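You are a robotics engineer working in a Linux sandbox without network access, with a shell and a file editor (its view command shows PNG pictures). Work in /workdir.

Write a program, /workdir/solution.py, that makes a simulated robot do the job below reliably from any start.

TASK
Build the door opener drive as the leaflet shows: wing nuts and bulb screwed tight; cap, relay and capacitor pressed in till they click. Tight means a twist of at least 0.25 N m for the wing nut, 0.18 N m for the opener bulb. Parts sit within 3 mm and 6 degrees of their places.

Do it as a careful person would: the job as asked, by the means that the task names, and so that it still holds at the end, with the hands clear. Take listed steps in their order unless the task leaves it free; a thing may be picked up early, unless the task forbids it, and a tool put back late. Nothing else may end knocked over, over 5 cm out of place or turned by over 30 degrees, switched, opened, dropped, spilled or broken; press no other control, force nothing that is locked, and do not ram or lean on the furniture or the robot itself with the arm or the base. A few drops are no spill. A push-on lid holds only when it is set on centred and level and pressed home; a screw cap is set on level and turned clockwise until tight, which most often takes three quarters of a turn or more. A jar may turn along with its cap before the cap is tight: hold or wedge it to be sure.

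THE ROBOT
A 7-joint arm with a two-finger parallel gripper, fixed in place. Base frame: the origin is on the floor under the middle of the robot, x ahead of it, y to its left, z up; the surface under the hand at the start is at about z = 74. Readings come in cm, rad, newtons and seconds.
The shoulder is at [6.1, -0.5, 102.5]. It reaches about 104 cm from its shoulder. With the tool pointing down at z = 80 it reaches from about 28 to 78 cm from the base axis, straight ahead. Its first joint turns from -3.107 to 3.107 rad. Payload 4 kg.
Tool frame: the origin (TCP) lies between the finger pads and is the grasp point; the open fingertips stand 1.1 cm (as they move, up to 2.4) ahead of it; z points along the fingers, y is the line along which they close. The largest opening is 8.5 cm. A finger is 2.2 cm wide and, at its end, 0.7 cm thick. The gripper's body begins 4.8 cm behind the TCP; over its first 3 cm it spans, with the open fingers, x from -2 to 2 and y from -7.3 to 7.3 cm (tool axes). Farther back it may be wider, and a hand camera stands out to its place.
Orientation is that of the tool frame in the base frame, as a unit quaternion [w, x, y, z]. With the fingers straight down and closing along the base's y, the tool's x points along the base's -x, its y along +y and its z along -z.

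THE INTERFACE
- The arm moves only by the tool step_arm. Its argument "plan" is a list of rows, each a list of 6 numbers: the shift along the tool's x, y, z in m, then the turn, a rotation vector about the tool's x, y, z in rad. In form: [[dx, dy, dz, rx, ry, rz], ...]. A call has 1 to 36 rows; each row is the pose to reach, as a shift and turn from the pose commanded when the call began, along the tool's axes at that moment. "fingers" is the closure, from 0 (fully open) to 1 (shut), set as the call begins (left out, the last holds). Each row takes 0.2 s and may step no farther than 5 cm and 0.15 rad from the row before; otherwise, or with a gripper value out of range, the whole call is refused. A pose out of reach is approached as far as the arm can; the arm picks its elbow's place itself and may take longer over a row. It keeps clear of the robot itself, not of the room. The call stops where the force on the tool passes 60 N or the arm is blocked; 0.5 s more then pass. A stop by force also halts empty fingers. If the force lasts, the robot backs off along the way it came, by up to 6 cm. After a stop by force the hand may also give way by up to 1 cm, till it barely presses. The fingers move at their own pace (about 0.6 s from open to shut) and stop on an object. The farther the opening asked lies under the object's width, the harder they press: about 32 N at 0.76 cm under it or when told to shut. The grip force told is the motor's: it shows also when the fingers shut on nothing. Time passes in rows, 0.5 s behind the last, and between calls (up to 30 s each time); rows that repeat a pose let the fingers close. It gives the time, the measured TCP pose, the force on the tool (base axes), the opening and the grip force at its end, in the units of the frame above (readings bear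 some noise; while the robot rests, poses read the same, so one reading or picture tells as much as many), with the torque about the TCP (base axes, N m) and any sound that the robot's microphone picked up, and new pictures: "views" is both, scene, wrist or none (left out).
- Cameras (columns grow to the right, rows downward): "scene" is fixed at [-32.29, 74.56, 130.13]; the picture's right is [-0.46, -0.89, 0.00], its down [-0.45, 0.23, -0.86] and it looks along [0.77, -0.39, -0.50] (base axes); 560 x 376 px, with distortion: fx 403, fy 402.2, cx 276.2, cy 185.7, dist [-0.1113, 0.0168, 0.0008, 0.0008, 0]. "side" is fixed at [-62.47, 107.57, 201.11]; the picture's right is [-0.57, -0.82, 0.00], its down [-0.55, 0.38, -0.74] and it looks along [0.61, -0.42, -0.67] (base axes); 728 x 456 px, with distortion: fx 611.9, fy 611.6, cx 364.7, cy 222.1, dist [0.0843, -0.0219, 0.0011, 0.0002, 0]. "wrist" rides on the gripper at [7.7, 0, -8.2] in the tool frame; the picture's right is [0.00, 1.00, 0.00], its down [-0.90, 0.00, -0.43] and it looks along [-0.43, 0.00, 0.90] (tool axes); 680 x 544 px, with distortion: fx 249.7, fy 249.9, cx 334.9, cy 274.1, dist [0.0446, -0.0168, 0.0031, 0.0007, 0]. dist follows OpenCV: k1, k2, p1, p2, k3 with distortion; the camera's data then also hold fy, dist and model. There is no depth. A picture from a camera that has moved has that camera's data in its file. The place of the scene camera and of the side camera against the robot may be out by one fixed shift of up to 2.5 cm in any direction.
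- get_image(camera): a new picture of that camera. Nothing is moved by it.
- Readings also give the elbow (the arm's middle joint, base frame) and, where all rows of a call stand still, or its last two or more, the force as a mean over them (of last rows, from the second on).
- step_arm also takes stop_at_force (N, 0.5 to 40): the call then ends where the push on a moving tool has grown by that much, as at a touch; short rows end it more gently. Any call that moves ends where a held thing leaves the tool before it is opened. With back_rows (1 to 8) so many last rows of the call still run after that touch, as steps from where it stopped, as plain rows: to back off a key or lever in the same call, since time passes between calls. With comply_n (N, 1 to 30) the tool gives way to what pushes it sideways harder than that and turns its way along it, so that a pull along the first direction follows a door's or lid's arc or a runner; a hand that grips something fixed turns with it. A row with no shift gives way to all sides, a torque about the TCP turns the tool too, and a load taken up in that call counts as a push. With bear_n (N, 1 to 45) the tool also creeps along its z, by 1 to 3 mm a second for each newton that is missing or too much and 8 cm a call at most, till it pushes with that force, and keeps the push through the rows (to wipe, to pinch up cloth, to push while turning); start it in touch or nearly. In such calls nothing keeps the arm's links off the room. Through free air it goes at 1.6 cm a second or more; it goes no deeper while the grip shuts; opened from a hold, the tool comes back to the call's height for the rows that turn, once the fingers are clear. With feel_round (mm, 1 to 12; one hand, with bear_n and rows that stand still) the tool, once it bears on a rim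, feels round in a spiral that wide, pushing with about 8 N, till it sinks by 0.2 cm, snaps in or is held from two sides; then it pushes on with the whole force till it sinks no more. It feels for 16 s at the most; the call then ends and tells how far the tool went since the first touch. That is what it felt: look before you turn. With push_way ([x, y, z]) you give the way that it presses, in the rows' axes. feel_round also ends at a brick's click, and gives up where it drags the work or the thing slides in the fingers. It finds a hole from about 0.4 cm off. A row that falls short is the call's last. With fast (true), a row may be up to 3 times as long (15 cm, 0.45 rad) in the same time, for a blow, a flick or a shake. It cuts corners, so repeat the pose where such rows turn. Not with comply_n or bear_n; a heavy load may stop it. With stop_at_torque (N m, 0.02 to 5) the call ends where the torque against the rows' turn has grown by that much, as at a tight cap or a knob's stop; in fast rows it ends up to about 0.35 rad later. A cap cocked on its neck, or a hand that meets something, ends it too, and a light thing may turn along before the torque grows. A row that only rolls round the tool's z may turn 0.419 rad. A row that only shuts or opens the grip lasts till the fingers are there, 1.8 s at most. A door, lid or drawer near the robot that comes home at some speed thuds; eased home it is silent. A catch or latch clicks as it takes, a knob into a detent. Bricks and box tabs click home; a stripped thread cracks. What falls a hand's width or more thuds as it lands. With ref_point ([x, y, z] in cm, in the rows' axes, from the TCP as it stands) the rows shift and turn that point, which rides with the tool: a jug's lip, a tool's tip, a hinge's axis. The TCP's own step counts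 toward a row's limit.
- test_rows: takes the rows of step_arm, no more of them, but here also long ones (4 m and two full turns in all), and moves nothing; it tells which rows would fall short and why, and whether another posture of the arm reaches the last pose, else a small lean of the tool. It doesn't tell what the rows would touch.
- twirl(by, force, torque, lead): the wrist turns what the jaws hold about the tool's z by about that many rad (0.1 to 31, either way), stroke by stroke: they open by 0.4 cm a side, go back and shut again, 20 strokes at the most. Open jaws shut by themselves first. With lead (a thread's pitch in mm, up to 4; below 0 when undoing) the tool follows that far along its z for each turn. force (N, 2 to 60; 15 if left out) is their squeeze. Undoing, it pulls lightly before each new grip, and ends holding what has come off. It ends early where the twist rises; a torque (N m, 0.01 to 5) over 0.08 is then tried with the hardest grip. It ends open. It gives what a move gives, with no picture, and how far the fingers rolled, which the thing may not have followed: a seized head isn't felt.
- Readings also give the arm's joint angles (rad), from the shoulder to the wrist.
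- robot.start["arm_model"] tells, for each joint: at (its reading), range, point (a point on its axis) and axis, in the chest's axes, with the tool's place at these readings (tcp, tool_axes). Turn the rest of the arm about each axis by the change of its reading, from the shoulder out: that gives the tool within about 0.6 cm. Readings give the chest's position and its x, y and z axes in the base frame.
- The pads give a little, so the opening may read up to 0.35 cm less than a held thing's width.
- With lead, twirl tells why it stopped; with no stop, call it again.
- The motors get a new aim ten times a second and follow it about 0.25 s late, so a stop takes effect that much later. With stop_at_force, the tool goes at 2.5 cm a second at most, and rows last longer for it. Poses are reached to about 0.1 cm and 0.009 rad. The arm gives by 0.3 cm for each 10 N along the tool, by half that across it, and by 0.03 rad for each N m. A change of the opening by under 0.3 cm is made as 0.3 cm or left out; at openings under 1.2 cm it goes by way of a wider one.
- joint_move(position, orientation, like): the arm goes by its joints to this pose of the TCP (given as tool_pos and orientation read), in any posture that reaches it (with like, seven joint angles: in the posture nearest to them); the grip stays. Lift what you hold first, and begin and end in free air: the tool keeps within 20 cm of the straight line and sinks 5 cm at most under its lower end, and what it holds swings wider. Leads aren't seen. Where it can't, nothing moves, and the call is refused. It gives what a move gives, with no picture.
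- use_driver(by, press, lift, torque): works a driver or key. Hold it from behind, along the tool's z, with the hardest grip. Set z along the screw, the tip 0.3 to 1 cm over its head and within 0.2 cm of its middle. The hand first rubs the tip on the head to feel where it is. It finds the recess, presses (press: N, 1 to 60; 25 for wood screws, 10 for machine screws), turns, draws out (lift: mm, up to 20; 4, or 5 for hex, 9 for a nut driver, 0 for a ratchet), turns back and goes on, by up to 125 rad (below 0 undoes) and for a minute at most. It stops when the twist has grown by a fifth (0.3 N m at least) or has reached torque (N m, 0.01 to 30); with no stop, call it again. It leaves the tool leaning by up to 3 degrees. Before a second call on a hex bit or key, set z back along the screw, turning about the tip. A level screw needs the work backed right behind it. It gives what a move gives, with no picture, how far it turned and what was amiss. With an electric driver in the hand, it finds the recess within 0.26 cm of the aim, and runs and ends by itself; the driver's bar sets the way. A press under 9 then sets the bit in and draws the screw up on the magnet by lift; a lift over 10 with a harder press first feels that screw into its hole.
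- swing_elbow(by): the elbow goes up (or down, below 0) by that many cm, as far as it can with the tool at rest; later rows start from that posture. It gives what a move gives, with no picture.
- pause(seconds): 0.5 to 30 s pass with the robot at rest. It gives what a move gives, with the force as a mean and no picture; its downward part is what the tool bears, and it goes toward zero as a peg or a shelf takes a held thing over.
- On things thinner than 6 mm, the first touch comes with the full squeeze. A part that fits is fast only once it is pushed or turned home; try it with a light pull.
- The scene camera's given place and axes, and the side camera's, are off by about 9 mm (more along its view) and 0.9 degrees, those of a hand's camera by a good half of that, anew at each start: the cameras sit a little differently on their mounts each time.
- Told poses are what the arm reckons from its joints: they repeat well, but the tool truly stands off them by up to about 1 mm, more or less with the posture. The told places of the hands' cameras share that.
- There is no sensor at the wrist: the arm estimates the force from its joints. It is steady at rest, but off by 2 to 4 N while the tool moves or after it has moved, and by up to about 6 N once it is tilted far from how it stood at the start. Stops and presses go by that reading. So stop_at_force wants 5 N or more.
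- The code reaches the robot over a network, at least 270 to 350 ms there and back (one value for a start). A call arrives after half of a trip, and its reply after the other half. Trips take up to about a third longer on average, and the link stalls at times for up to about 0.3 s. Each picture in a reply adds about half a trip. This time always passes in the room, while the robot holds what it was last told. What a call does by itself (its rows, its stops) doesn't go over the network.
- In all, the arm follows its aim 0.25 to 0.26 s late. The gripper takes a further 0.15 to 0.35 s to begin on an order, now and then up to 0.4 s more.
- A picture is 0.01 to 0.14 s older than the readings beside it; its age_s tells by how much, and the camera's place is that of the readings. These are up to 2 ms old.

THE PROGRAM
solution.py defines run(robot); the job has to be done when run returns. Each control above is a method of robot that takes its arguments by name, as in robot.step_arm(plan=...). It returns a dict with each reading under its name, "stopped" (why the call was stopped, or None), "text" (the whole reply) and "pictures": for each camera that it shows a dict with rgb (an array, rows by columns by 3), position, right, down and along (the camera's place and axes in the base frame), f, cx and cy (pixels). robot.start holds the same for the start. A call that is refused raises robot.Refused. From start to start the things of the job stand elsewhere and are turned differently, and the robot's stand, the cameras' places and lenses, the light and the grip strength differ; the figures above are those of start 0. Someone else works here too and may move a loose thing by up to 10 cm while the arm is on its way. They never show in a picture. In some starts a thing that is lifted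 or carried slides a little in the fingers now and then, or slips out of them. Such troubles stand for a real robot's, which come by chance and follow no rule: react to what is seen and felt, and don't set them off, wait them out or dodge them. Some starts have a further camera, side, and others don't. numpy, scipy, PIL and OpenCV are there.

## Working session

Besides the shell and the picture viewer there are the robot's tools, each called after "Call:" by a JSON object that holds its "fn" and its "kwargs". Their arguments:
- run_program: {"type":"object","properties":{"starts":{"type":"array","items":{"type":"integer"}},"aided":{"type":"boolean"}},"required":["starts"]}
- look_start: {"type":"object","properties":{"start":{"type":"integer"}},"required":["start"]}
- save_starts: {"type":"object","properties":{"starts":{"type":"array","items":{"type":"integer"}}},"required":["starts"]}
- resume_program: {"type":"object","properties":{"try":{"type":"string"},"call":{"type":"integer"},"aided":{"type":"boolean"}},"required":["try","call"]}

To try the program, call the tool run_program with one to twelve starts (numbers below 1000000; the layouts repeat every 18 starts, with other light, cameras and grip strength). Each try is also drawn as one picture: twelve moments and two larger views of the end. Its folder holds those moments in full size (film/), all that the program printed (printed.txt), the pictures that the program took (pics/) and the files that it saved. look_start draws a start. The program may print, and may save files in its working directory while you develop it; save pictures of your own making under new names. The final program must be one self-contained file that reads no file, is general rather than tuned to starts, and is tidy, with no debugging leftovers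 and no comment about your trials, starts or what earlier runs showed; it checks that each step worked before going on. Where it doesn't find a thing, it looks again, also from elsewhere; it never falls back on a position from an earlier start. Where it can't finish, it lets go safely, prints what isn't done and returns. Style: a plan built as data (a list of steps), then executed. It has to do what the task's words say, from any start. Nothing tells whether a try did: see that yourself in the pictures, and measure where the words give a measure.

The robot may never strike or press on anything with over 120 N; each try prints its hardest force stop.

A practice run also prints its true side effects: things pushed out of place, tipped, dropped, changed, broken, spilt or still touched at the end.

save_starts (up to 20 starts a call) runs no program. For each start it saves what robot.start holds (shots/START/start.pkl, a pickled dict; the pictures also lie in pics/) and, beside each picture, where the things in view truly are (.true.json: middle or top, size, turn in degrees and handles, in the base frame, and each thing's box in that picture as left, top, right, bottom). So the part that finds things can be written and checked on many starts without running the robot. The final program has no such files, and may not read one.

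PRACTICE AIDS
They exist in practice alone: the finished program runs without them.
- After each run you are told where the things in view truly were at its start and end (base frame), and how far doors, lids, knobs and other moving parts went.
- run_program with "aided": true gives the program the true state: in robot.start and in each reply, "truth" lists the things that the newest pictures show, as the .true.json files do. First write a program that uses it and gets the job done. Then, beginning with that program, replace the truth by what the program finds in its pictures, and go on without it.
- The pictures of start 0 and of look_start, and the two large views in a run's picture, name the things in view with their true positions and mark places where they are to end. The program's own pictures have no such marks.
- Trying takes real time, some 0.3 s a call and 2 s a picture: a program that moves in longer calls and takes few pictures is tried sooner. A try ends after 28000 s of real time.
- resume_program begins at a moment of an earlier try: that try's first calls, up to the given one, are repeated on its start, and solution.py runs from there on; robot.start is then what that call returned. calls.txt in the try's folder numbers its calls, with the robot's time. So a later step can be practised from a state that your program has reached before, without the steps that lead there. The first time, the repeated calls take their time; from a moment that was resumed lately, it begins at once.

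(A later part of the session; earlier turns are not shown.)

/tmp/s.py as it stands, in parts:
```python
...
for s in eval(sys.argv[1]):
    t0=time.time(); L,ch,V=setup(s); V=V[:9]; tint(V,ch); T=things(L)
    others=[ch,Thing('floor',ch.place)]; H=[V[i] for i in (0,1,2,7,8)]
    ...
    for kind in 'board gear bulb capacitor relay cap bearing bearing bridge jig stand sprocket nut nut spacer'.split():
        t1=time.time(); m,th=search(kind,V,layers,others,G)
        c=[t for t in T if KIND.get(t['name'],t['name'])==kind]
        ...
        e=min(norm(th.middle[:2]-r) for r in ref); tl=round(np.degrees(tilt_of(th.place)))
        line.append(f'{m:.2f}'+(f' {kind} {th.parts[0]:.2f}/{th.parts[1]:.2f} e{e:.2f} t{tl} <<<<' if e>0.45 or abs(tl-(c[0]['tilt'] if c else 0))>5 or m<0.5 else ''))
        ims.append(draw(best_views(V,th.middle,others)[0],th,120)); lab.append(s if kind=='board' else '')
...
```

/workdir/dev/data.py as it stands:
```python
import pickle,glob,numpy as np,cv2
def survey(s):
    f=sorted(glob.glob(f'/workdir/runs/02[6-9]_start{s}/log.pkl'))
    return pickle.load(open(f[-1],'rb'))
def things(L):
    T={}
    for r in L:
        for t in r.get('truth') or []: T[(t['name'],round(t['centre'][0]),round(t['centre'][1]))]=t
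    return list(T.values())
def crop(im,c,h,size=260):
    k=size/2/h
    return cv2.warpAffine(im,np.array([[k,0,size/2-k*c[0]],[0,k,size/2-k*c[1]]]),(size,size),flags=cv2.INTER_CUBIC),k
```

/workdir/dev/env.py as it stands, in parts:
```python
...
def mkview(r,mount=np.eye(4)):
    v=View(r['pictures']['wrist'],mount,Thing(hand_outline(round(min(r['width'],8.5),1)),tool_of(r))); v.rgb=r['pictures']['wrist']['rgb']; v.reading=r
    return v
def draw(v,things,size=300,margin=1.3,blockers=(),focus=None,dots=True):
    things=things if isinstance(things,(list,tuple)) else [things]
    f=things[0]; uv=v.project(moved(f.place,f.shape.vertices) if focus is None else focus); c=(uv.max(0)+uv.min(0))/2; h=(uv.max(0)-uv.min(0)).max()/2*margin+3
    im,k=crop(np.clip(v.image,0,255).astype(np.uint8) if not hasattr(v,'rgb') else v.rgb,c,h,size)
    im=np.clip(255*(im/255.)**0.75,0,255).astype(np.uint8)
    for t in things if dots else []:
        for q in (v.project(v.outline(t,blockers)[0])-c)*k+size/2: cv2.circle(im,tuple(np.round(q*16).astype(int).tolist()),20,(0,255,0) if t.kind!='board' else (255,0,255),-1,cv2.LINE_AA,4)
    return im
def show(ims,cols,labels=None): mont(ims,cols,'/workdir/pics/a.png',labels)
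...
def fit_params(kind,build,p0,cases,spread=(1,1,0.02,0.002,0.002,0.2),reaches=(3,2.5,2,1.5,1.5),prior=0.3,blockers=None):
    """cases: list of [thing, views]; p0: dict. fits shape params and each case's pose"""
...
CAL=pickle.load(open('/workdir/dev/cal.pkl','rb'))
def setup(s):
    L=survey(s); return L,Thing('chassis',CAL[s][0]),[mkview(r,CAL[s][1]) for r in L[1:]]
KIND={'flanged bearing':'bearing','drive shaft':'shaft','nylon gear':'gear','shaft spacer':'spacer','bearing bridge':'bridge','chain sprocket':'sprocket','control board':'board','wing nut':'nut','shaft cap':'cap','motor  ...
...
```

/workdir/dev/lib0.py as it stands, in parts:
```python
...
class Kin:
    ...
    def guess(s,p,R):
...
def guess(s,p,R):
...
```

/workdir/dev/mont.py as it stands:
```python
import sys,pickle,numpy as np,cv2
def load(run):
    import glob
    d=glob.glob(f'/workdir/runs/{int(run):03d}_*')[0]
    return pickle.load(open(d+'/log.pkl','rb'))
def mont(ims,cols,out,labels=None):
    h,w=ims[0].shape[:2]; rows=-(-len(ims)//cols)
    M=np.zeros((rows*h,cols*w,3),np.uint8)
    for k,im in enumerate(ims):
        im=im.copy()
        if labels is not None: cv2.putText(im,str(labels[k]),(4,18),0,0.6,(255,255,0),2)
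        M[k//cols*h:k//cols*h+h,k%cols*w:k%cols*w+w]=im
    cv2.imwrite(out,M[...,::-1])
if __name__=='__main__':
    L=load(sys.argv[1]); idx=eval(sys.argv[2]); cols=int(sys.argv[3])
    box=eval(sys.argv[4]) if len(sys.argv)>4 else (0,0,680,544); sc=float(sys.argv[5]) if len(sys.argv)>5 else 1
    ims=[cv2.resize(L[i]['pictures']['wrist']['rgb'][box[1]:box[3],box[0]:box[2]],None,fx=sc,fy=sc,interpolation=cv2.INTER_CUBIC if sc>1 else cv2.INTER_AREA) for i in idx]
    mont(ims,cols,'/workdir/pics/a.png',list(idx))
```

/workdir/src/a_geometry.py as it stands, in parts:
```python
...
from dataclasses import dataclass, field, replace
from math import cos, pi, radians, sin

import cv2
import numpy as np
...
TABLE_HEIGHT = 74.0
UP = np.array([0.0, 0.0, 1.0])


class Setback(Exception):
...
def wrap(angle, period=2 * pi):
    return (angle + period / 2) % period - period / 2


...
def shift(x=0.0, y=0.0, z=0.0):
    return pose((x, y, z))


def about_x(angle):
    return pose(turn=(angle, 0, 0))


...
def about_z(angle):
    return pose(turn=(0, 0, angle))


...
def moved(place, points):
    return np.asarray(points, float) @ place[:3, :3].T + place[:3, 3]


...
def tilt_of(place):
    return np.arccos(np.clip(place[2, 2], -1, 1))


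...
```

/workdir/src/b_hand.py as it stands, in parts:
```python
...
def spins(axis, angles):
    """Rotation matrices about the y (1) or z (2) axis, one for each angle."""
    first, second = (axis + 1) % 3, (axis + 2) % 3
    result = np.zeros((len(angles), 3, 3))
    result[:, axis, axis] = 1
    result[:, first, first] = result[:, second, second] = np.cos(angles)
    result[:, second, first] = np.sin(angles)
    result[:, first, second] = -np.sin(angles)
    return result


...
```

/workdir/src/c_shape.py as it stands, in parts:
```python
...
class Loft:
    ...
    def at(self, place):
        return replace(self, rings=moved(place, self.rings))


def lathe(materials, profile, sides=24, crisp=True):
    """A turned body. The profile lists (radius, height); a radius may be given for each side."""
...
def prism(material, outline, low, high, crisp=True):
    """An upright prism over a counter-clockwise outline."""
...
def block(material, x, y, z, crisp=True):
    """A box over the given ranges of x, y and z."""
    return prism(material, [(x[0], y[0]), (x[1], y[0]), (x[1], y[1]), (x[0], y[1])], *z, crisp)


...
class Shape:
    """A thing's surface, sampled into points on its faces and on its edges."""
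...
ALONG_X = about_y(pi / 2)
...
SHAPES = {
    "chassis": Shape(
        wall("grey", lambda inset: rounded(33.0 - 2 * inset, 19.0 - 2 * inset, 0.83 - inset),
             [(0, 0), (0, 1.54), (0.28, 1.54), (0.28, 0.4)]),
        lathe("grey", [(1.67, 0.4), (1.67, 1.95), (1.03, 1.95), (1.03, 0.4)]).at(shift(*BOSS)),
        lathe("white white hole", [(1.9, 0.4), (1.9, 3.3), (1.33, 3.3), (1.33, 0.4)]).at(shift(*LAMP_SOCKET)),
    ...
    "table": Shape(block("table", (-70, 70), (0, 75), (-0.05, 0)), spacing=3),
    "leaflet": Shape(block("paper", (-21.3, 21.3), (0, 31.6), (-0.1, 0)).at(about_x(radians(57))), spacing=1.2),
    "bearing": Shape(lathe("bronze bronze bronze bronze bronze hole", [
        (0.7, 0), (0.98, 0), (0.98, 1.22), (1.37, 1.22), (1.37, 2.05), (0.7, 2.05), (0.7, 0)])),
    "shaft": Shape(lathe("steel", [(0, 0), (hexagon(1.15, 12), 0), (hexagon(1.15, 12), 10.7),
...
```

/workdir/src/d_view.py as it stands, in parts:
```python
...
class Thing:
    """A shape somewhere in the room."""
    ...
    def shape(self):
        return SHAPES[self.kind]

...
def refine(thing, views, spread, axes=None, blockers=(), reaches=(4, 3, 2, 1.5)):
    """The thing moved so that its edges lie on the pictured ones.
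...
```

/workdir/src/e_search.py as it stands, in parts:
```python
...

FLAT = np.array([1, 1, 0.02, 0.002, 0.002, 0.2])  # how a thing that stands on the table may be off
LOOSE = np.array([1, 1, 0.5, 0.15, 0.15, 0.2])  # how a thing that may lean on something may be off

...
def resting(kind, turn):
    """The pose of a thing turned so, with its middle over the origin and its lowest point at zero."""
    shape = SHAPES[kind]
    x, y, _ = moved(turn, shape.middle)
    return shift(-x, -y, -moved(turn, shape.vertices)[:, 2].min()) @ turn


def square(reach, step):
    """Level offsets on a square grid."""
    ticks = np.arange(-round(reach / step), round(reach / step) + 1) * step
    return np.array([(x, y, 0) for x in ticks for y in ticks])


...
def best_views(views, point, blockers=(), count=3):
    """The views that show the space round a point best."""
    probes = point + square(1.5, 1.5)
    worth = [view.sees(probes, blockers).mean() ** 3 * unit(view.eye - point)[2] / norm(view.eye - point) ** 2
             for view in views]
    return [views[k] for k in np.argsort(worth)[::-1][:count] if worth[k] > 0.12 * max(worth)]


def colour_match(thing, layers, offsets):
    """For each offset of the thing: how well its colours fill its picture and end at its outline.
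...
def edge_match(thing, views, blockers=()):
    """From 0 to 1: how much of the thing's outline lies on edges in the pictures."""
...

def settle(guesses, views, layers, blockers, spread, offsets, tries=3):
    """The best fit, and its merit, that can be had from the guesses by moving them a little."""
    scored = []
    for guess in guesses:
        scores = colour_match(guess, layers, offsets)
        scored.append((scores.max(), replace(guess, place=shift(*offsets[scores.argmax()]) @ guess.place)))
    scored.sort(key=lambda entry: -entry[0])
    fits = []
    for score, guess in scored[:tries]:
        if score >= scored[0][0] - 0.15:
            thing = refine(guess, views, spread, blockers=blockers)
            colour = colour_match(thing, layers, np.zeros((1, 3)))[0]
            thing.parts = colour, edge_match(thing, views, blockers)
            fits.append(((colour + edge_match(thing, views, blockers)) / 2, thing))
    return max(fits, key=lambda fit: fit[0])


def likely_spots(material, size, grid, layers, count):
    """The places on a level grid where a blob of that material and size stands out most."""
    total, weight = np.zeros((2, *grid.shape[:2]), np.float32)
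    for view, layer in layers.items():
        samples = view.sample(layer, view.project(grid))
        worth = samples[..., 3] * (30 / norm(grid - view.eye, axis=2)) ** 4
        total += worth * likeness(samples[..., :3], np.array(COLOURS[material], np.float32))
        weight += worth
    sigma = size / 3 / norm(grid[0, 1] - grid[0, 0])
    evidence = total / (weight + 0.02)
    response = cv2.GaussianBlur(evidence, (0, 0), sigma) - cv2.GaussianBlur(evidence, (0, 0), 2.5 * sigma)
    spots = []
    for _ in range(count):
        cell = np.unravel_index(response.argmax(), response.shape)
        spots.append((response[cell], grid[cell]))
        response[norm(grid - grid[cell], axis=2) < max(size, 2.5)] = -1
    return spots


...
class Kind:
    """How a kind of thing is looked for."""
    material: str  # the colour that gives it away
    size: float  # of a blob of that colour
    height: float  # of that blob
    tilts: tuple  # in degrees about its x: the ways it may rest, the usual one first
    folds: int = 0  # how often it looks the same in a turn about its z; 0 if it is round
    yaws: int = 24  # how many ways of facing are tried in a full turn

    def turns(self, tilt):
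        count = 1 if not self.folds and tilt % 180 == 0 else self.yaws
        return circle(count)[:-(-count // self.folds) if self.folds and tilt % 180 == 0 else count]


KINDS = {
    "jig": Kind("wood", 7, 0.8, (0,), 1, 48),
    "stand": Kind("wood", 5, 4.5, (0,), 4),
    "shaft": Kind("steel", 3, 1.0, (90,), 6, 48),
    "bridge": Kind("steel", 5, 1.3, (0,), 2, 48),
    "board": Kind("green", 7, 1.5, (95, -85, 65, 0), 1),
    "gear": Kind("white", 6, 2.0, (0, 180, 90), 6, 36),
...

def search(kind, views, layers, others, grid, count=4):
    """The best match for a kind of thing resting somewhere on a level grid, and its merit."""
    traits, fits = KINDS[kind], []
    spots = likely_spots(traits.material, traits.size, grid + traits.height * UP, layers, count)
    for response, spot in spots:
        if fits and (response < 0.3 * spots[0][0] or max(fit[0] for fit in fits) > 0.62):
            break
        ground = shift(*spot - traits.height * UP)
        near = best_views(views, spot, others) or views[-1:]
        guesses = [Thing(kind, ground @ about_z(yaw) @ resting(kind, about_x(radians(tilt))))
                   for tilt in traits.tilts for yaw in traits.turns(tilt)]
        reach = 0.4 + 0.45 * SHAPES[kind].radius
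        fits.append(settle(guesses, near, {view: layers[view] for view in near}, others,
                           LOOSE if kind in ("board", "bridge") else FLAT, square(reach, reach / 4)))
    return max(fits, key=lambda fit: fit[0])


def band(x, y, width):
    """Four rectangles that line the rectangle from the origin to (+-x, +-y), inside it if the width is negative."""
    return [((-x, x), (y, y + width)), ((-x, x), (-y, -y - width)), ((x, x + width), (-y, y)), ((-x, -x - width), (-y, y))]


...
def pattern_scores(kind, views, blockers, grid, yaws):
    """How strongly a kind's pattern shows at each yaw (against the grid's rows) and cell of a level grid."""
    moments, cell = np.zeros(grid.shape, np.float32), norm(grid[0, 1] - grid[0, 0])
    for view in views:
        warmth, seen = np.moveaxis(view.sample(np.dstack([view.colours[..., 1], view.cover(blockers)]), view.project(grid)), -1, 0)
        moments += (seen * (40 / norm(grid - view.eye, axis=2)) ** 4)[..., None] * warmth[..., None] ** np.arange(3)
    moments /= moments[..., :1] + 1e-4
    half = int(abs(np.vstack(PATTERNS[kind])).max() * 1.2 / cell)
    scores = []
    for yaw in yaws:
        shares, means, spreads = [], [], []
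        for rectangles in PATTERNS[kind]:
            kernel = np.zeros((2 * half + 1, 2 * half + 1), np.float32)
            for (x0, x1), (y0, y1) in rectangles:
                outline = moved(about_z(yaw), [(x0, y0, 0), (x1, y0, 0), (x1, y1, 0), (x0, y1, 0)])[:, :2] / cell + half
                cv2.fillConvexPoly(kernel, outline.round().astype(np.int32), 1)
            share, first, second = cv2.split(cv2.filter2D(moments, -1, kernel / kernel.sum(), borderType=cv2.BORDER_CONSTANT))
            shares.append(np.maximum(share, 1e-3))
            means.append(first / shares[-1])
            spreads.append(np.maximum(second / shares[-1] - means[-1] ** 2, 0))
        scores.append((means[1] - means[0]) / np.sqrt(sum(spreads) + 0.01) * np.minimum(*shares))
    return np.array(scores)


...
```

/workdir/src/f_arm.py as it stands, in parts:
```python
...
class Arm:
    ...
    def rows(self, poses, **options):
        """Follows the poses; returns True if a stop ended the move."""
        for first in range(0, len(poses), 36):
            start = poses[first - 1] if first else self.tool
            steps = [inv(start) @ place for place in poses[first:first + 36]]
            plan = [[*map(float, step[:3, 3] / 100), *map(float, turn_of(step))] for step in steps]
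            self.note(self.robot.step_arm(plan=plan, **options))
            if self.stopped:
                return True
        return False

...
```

View /workdir/pics/a.png

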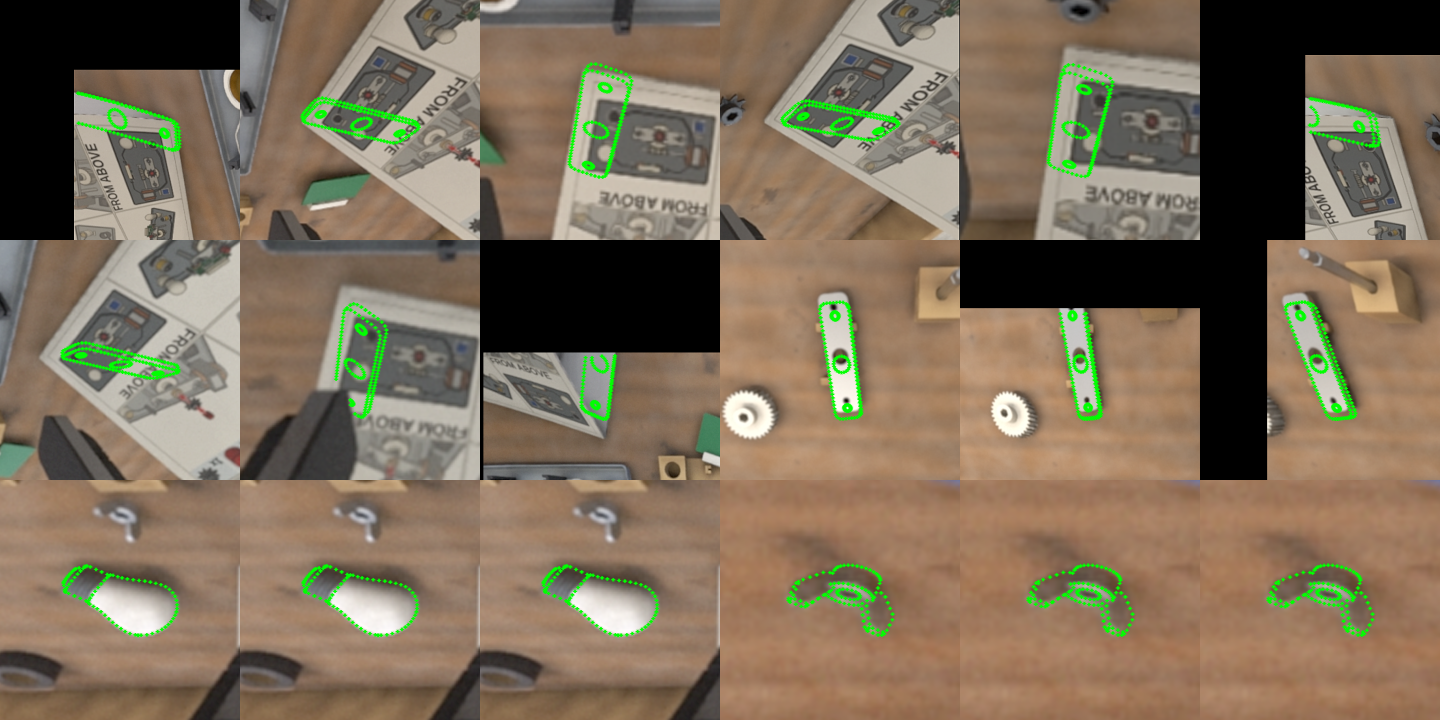

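```bash
cd /workdir; python3 - <<'E'
s=open('src/c_shape.py').read()
s=s.replace('''    "leaflet": Shape(block("paper", (-21.3, 21.3), (0, 31.6), (-0.1, 0)).at(about_x(radians(57))), spacing=1.2),
''','''    "leaflet": Shape(block("paper", (-21.3, 21.3), (0, 31.6), (-0.1, 0)).at(about_x(radians(57))),
                     prism("paper", [(0, 0), (0, 19.5), (-26.2, 17.3)], -21.5, 21.5, False).at(ALONG_X), spacing=1.2),
''')
open('src/c_shape.py','w').write(s)
s=open('src/e_search.py').read()
old=s[s.index('def settle('):s.index('def likely_spots(')]
new='''def best_nearby(guess, layers, offsets):
    scores = colour_match(guess, layers, offsets)
    return scores.max(), replace(guess, place=shift(*offsets[scores.argmax()]) @ guess.place)


def settle(guesses, layers, blockers, reach, tries=3):
    """The best fit that can be had from the guesses by moving them within reach and turning them a little."""
    traits, fits = KINDS[guesses[0].kind], []
    scored = sorted((best_nearby(guess, layers, square(reach, reach / 4)) for guess in guesses), key=first, reverse=True)
    for score, thing in scored[:tries]:
        if score < scored[0][0] - 0.15:
            break
        for fineness in (2, 4):
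            step, axes = reach / 4 / fineness, shift(*thing.middle)
            turned = (replace(thing, place=axes @ about_z(turn / traits.yaws / fineness) @ inv(axes) @ thing.place)
                      for turn in (0, -2 * pi, 2 * pi))
            _, thing = max((best_nearby(guess, layers, square(2 * step, step)) for guess in turned), key=first)
        thing = refine(thing, layers, traits.spread, blockers=blockers)
        usual = abs(wrap(tilt_of(thing.place) - radians(traits.tilts[0]))) < 0.3
        merit = (colour_match(thing, layers, np.zeros((1, 3)))[0] + edge_match(thing, layers, blockers)) / 2
        fits.append((merit - 0.05 * (not usual), thing))
    return max(fits, key=first)


'''
s=s.replace(old,new)
old=s[s.index('def search('):s.index('def band(')]
new='''def search(kind, layers, others, grid, count=4):
    """The best match for a kind of thing resting somewhere on a level grid, with its merit."""
    traits, fits = KINDS[kind], [(0, None)]
    spots = likely_spots(traits.material, traits.size, grid + traits.height * UP, layers, count)
    for response, spot in spots:
        near = best_views(list(layers), spot, others)
        if near and response > max(0.02, spots[0][0] * max(fit[0] for fit in fits)):
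            ground = shift(*spot - traits.height * UP)
            guesses = [Thing(kind, ground @ about_z(yaw) @ resting(kind, about_x(radians(tilt))))
                       for tilt in traits.tilts for yaw in traits.turns(tilt)]
            fits.append(settle(guesses, {view: layers[view] for view in near}, others, 0.4 + 0.45 * SHAPES[kind].radius))
    return max(fits, key=first)


'''
s=s.replace(old,new)
s=s.replace('''    yaws: int = 24  # how many ways of facing are tried in a full turn
''','''    yaws: int = 24  # how many ways of facing are tried in a full turn
    spread: tuple = FLAT
''')
s=s.replace('FLAT = np.array([1, 1, 0.02, 0.002, 0.002, 0.2])','FLAT = (1, 1, 0.02, 0.002, 0.002, 0.2)').replace('LOOSE = np.array([1, 1, 0.5, 0.15, 0.15, 0.2])','LOOSE = (1, 1, 0.5, 0.15, 0.15, 0.2)')
s=s.replace('Kind("steel", 5, 1.3, (0,), 2, 48)','Kind("steel", 5, 1.3, (0,), 2, 48, (1, 1, 0.5, 0.01, 0.01, 0.2))').replace('(95, -85, 65, 0), 1)','(95, -85, 65, 0), 1, 24, LOOSE)')
s=s.replace('share, first, second = cv2.split','share, total, squares = cv2.split').replace('means.append(first / shares','means.append(total / shares').replace('np.maximum(second / shares','np.maximum(squares / shares')
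open('src/e_search.py','w').write(s)
s=open('src/a_geometry.py').read()
s=s.replace('''from math import cos, pi, radians, sin
''','''from math import cos, pi, radians, sin
from operator import itemgetter
''').replace('''UP = np.array([0.0, 0.0, 1.0])
''','''UP = np.array([0.0, 0.0, 1.0])
first = itemgetter(0)
''')
open('src/a_geometry.py','w').write(s)
s=open('src/f_arm.py').read()
s=s.replace('''for first in range(0, len(poses), 36):
            start = poses[first - 1] if first else self.tool
            steps = [inv(start) @ place for place in poses[first:first + 36]]''','''for done in range(0, len(poses), 36):
            start = poses[done - 1] if done else self.tool
            steps = [inv(start) @ place for place in poses[done:done + 36]]''')
open('src/f_arm.py','w').write(s)
s=open('src/b_hand.py').read()
s=s.replace('''    first, second = (axis + 1) % 3, (axis + 2) % 3''','''    one, other = (axis + 1) % 3, (axis + 2) % 3''').replace('result[:, first, first] = result[:, second, second]','result[:, one, one] = result[:, other, other]').replace('result[:, second, first]','result[:, other, one]').replace('result[:, first, second]','result[:, one, other]')
open('src/b_hand.py','w').write(s)
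E
sed -i 's/search(kind,V,layers,others,G)/search(kind,layers,others,G)/; s/ {th.parts\[0\]:.2f}\/{th.parts\[1\]:.2f}//; s/V=V\[:9\]; tint/V=V[:int(sys.argv[2])]; tint/' /tmp/s.py
python3 /tmp/s.py STARTS 9
```

```text
0 14.5s leaf [-0.2 -9.6] 0.81 0.76 0.81 0.60 0.83 0.77 0.82 0.81 0.86 0.74 0.63 0.62 0.79 0.74 0.75
1 15.4s leaf [ 0.  -9.4] 0.87 0.76 0.79 0.62 0.86 0.67 cap e0.10 t90 <<<< 0.80 0.78 0.84 0.69 0.61 0.63 0.76 0.71 0.75
2 15.4s leaf [ 0.1 -9.4] 0.74 0.75 0.81 0.58 0.85 0.77 0.80 0.77 0.84 0.68 0.61 0.67 sprocket e0.46 t0 <<<< 0.76 0.71 0.66
3 15.6s leaf [ 0.3 -9.5] 0.87 0.75 0.76 0.58 0.85 0.77 0.78 0.75 0.82 0.74 0.63 0.63 0.78 0.72 0.67
4 13.8s leaf [-0.6 -9. ] 0.89 0.74 0.81 0.61 0.85 0.80 0.81 0.80 0.85 0.72 0.62 0.66 0.76 0.75 0.81
5 13.3s leaf [-0.4 -9.8] 0.86 0.83 0.70 0.64 0.85 0.79 0.84 0.75 0.81 0.72 0.60 0.71 0.74 0.71 0.77
6 12.9s leaf [-0.1 -9.5] 0.90 0.79 0.84 0.69 0.87 0.80 0.83 0.81 0.86 0.74 0.64 0.72 0.78 0.57 nut e0.48 t0 <<<< 0.79
7 14.4s leaf [ 0.4 -9.4] 0.87 0.72 0.67 bulb e0.59 t80 <<<< 0.66 0.85 0.78 0.82 0.73 0.85 0.74 0.59 0.63 0.72 0.72 0.70
8 12.0s leaf [ 0.2 -9.5] 0.88 0.74 0.81 0.59 0.84 0.75 0.83 0.80 0.85 0.73 0.63 0.73 0.74 0.72 0.68
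9 15.9s leaf [ 0.1 -9.4] 0.75 0.74 0.80 0.59 0.84 0.79 0.79 0.74 0.83 0.74 0.61 0.59 0.75 0.69 0.75
10 15.7s leaf [ 0.4 -9.4] 0.72 0.73 0.77 0.60 0.85 0.77 0.79 0.78 0.84 0.69 0.60 0.66 0.72 0.71 0.68
11 11.2s leaf [ 0.4 -9.6] 0.87 0.79 0.77 0.62 0.76 0.80 0.79 0.80 0.85 0.73 0.62 0.66 0.76 0.76 0.76
13 13.5s leaf [ 0.2 -9.4] 0.89 0.75 0.76 0.65 0.85 0.81 0.82 0.79 0.85 0.75 0.62 0.64 0.79 0.77 0.69
14 13.2s leaf [-0.  -9.3] 0.82 0.79 0.76 0.60 0.86 0.71 cap e0.05 t90 <<<< 0.77 0.75 0.82 0.72 0.61 0.69 0.75 0.70 0.68
15 12.4s leaf [ 0.8 -9.5] 0.82 0.79 0.80 0.64 0.82 0.80 0.84 0.83 0.85 0.72 0.65 0.71 0.78 0.77 0.76
17 13.3s leaf [-0.2 -9.6] 0.87 0.71 0.82 0.56 0.83 0.77 0.82 0.80 0.85 0.75 0.64 0.68 0.76 0.73 0.76
```

```bash
cd /workdir; cat > /tmp/a.py <<'E'
exec(open('/workdir/dev/env.py').read())
F=pickle.load(open('/workdir/dev/found.pkl','rb')); ims=[]
for kind in ('capacitor','bulb','cap'):
  for s in (0,3,5,8):
    L,ch,V=setup(s); th=[Thing(*f) for f in F[s] if f[0]==kind][-1]
    if s==5: V=V+[mkview(r,CAL[5][1]) for r in load(4)[17:]]
    W=best_views(V,th.middle,[ch]); th=refine(th,W,FLAT); ims+=[draw(W[0],th,240,1.3),draw(W[0],th,240,1.3,dots=False)]
show(ims,8)
E
python3 /tmp/a.py
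```

```text
(no output)
```

View /workdir/pics/a.png

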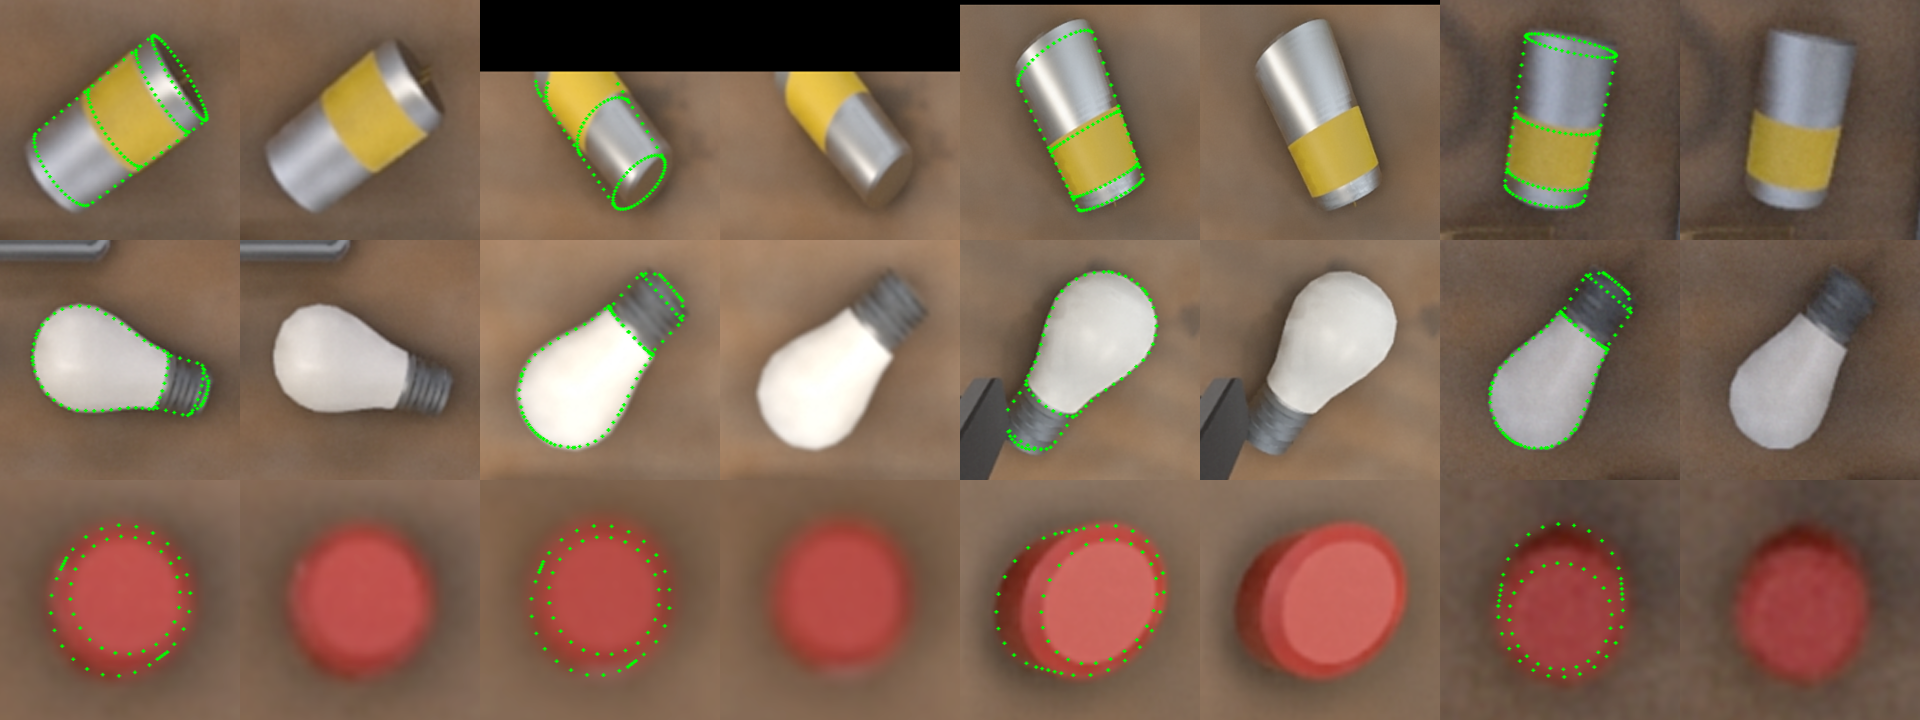

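```bash
cd /workdir; cat > /tmp/a.py <<'E'
exec(open('/workdir/dev/env.py').read())
F=pickle.load(open('/workdir/dev/found.pkl','rb')); C={k:[] for k in ('capacitor','bulb','board')}; TR={k:[] for k in C}
for s in (0,1,4,5,6,8,11,13,17):
    L,ch,V=setup(s)
    if s==5: V=V+[mkview(r,CAL[5][1]) for r in load(4)[17:]]
    for kind in C:
        th=[Thing(*f) for f in F[s] if f[0]==kind][-1]; C[kind].append([th,best_views(V,th.middle,[ch],4)])
        TR[kind].append([t for t in things(L) if KIND.get(t['name'])==kind][0])
    del L,V
fit_params('capacitor',lambda p:Shape(lathe("steel steel steel yellow steel steel black",[(0,p.z0),(p.r0,p.z0),(p.r,p.z1),(p.r,3.0),(p.r,p.y2),(p.r,p.z2),(p.r3,p.z3),(0,p.z3)]),spacing=0.4),dict(z0=0.,r0=1.5,r=1.7,z1=.25,y2=5.15,z2=5.8,r3=1.5,z3=5.9),C['capacitor'],spread=(1,1,.05,.01,.01,.2),reaches=(4,3,2.5,2,1.5,1.5))
fit_params('bulb',lambda p:Shape(lathe("grey "*5+"white "*8,[(0,p.z0),(p.r0,p.z0),(p.r1,p.z1),(p.r2,2.2),(p.r2+.001,2.3),(p.r3,2.3),(p.r4,3.3),(p.r5,4.9),(p.r6,5.6),(p.r7,6.3),(p.r8,7.0),(p.r9,7.7),(0.9,p.z9),(0,p.z10)]),spacing=0.45),dict(z0=0,r0=.7,r1=1.2,z1=.5,r2=1.2,r3=1.35,r4=1.5,r5=2.05,r6=2.24,r7=2.29,r8=2.1,r9=1.65,z9=8.2,z10=8.4),C['bulb'],spread=(1,1,.1,.02,.02,.2))
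fit_params('board',lambda p:Shape(block("green",(-p.w,p.w),(-0.08,0.08),(0,p.h)),block("white",(-p.t,p.t),(-p.a,p.b),(p.z0,p.z1)),block("black", (-3.6, -1.4), (-1.35, -0.08), (1.2, 3.3),False),spacing=0.45),dict(w=4.5,h=5.8,t=3.04,a=.55,b=.55,z0=5.7,z1=7.0),C['board'],spread=LOOSE)
ims=[]
for kind in C:
    for (th,W),t in zip(C[kind],TR[kind]):
        print(kind,moved(inv(th.place),t['centre']),(th.place[2,:]).round(3),round(edge_match(th,W),2),moved(th.place,th.shape.vertices)[:,2].min().round(2))
    ims+=[draw(W[0],th,240,1.3) for th,W in C[kind][:8]]
show(ims,8)
E
python3 /tmp/a.py
```

```text
capacitor res 0.284 z0=0.09, r0=1.51, r=1.71, z1=0.68, y2=5.38, z2=6.16, r3=1.56, z3=6.19
bulb res 0.221 z0=-0.03, r0=0.75, r1=1.20, z1=0.43, r2=1.15, r3=1.31, r4=1.52, r5=2.10, r6=2.27, r7=2.30, r8=2.11, r9=1.66, z9=8.16, z10=8.34
board res 0.221 w=4.49, h=5.78, t=2.98, a=0.53, b=0.53, z0=5.60, z1=6.97
capacitor [ 0.021 -0.083  3.01 ] [ 0.012  1.    -0.018 75.837] 0.65 74.02
capacitor [0.024 0.057 3.064] [ 0.006  1.     0.014 75.601] 0.67 73.9
capacitor [-0.099 -0.033  3.011] [ 0.005  1.     0.015 75.688] 0.67 73.99
capacitor [0.144 0.082 2.917] [-0.002  1.     0.021 75.559] 0.32 73.86
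capacitor [ 0.017 -0.043  3.024] [-0.001  1.    -0.024 75.817] 0.69 73.96
capacitor [-0.025 -0.016  3.1  ] [ 0.001  1.     0.003 75.708] 0.62 74.0
capacitor [ 0.075 -0.053  3.197] [-0.     1.    -0.019 75.812] 0.64 73.99
capacitor [0.012 0.057 3.12 ] [-0.004  1.    -0.015 75.691] 0.75 73.89
capacitor [ 0.128 -0.038  3.017] [-0.     1.     0.002 75.733] 0.69 74.03
bulb [-0.019 -0.035  4.023] [ 0.027  0.985  0.173 75.24 ] 0.73 73.98
bulb [-0.096 -0.014  4.143] [ 0.008  0.985  0.172 75.202] 0.73 73.93
bulb [ 0.075 -0.076  4.1  ] [ 0.026  0.986  0.165 75.295] 0.76 73.99
bulb [-0.211  0.15   4.174] [ 0.025  0.986  0.162 75.08 ] 0.66 73.75
bulb [-0.09  -0.055  4.117] [-0.004  0.987  0.163 75.282] 0.76 73.96
bulb [ 0.006 -0.063  4.148] [-0.013  0.985  0.174 75.239] 0.71 73.98
bulb [0.07  0.116 4.132] [-0.024  0.984  0.179 75.048] 0.7 73.82
bulb [-0.016  0.043  4.154] [ 0.01   0.985  0.17  75.15 ] 0.76 73.87
bulb [-0.027 -0.107  4.187] [ 0.008  0.988  0.157 75.348] 0.74 73.99
board [ 0.043 -0.295  3.684] [-0.084  0.992 -0.092 75.434] 0.77 73.91
board [ 0.043 -0.317  3.378] [ 0.039  0.995 -0.087 75.709] 0.82 73.94
board [ 0.024 -0.5    3.567] [-0.085  0.991 -0.098 75.649] 0.83 74.1
board [ 0.189 -0.282  3.579] [-0.092  0.992 -0.09  75.419] 0.77 73.91
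board [-0.052 -0.453  3.458] [-0.091  0.992 -0.092 75.561] 0.83 74.05
board [ 0.041 -0.4    3.463] [-0.084  0.992 -0.092 75.519] 0.79 73.99
board [-0.007 -0.394  3.45 ] [-0.088  0.992 -0.094 75.515] 0.86 73.99
board [ 0.055 -0.387  3.478] [-0.092  0.992 -0.091 75.506] 0.82 74.0
board [ 0.106 -0.438  3.495] [-0.083  0.992 -0.092 75.566] 0.8 74.04
```

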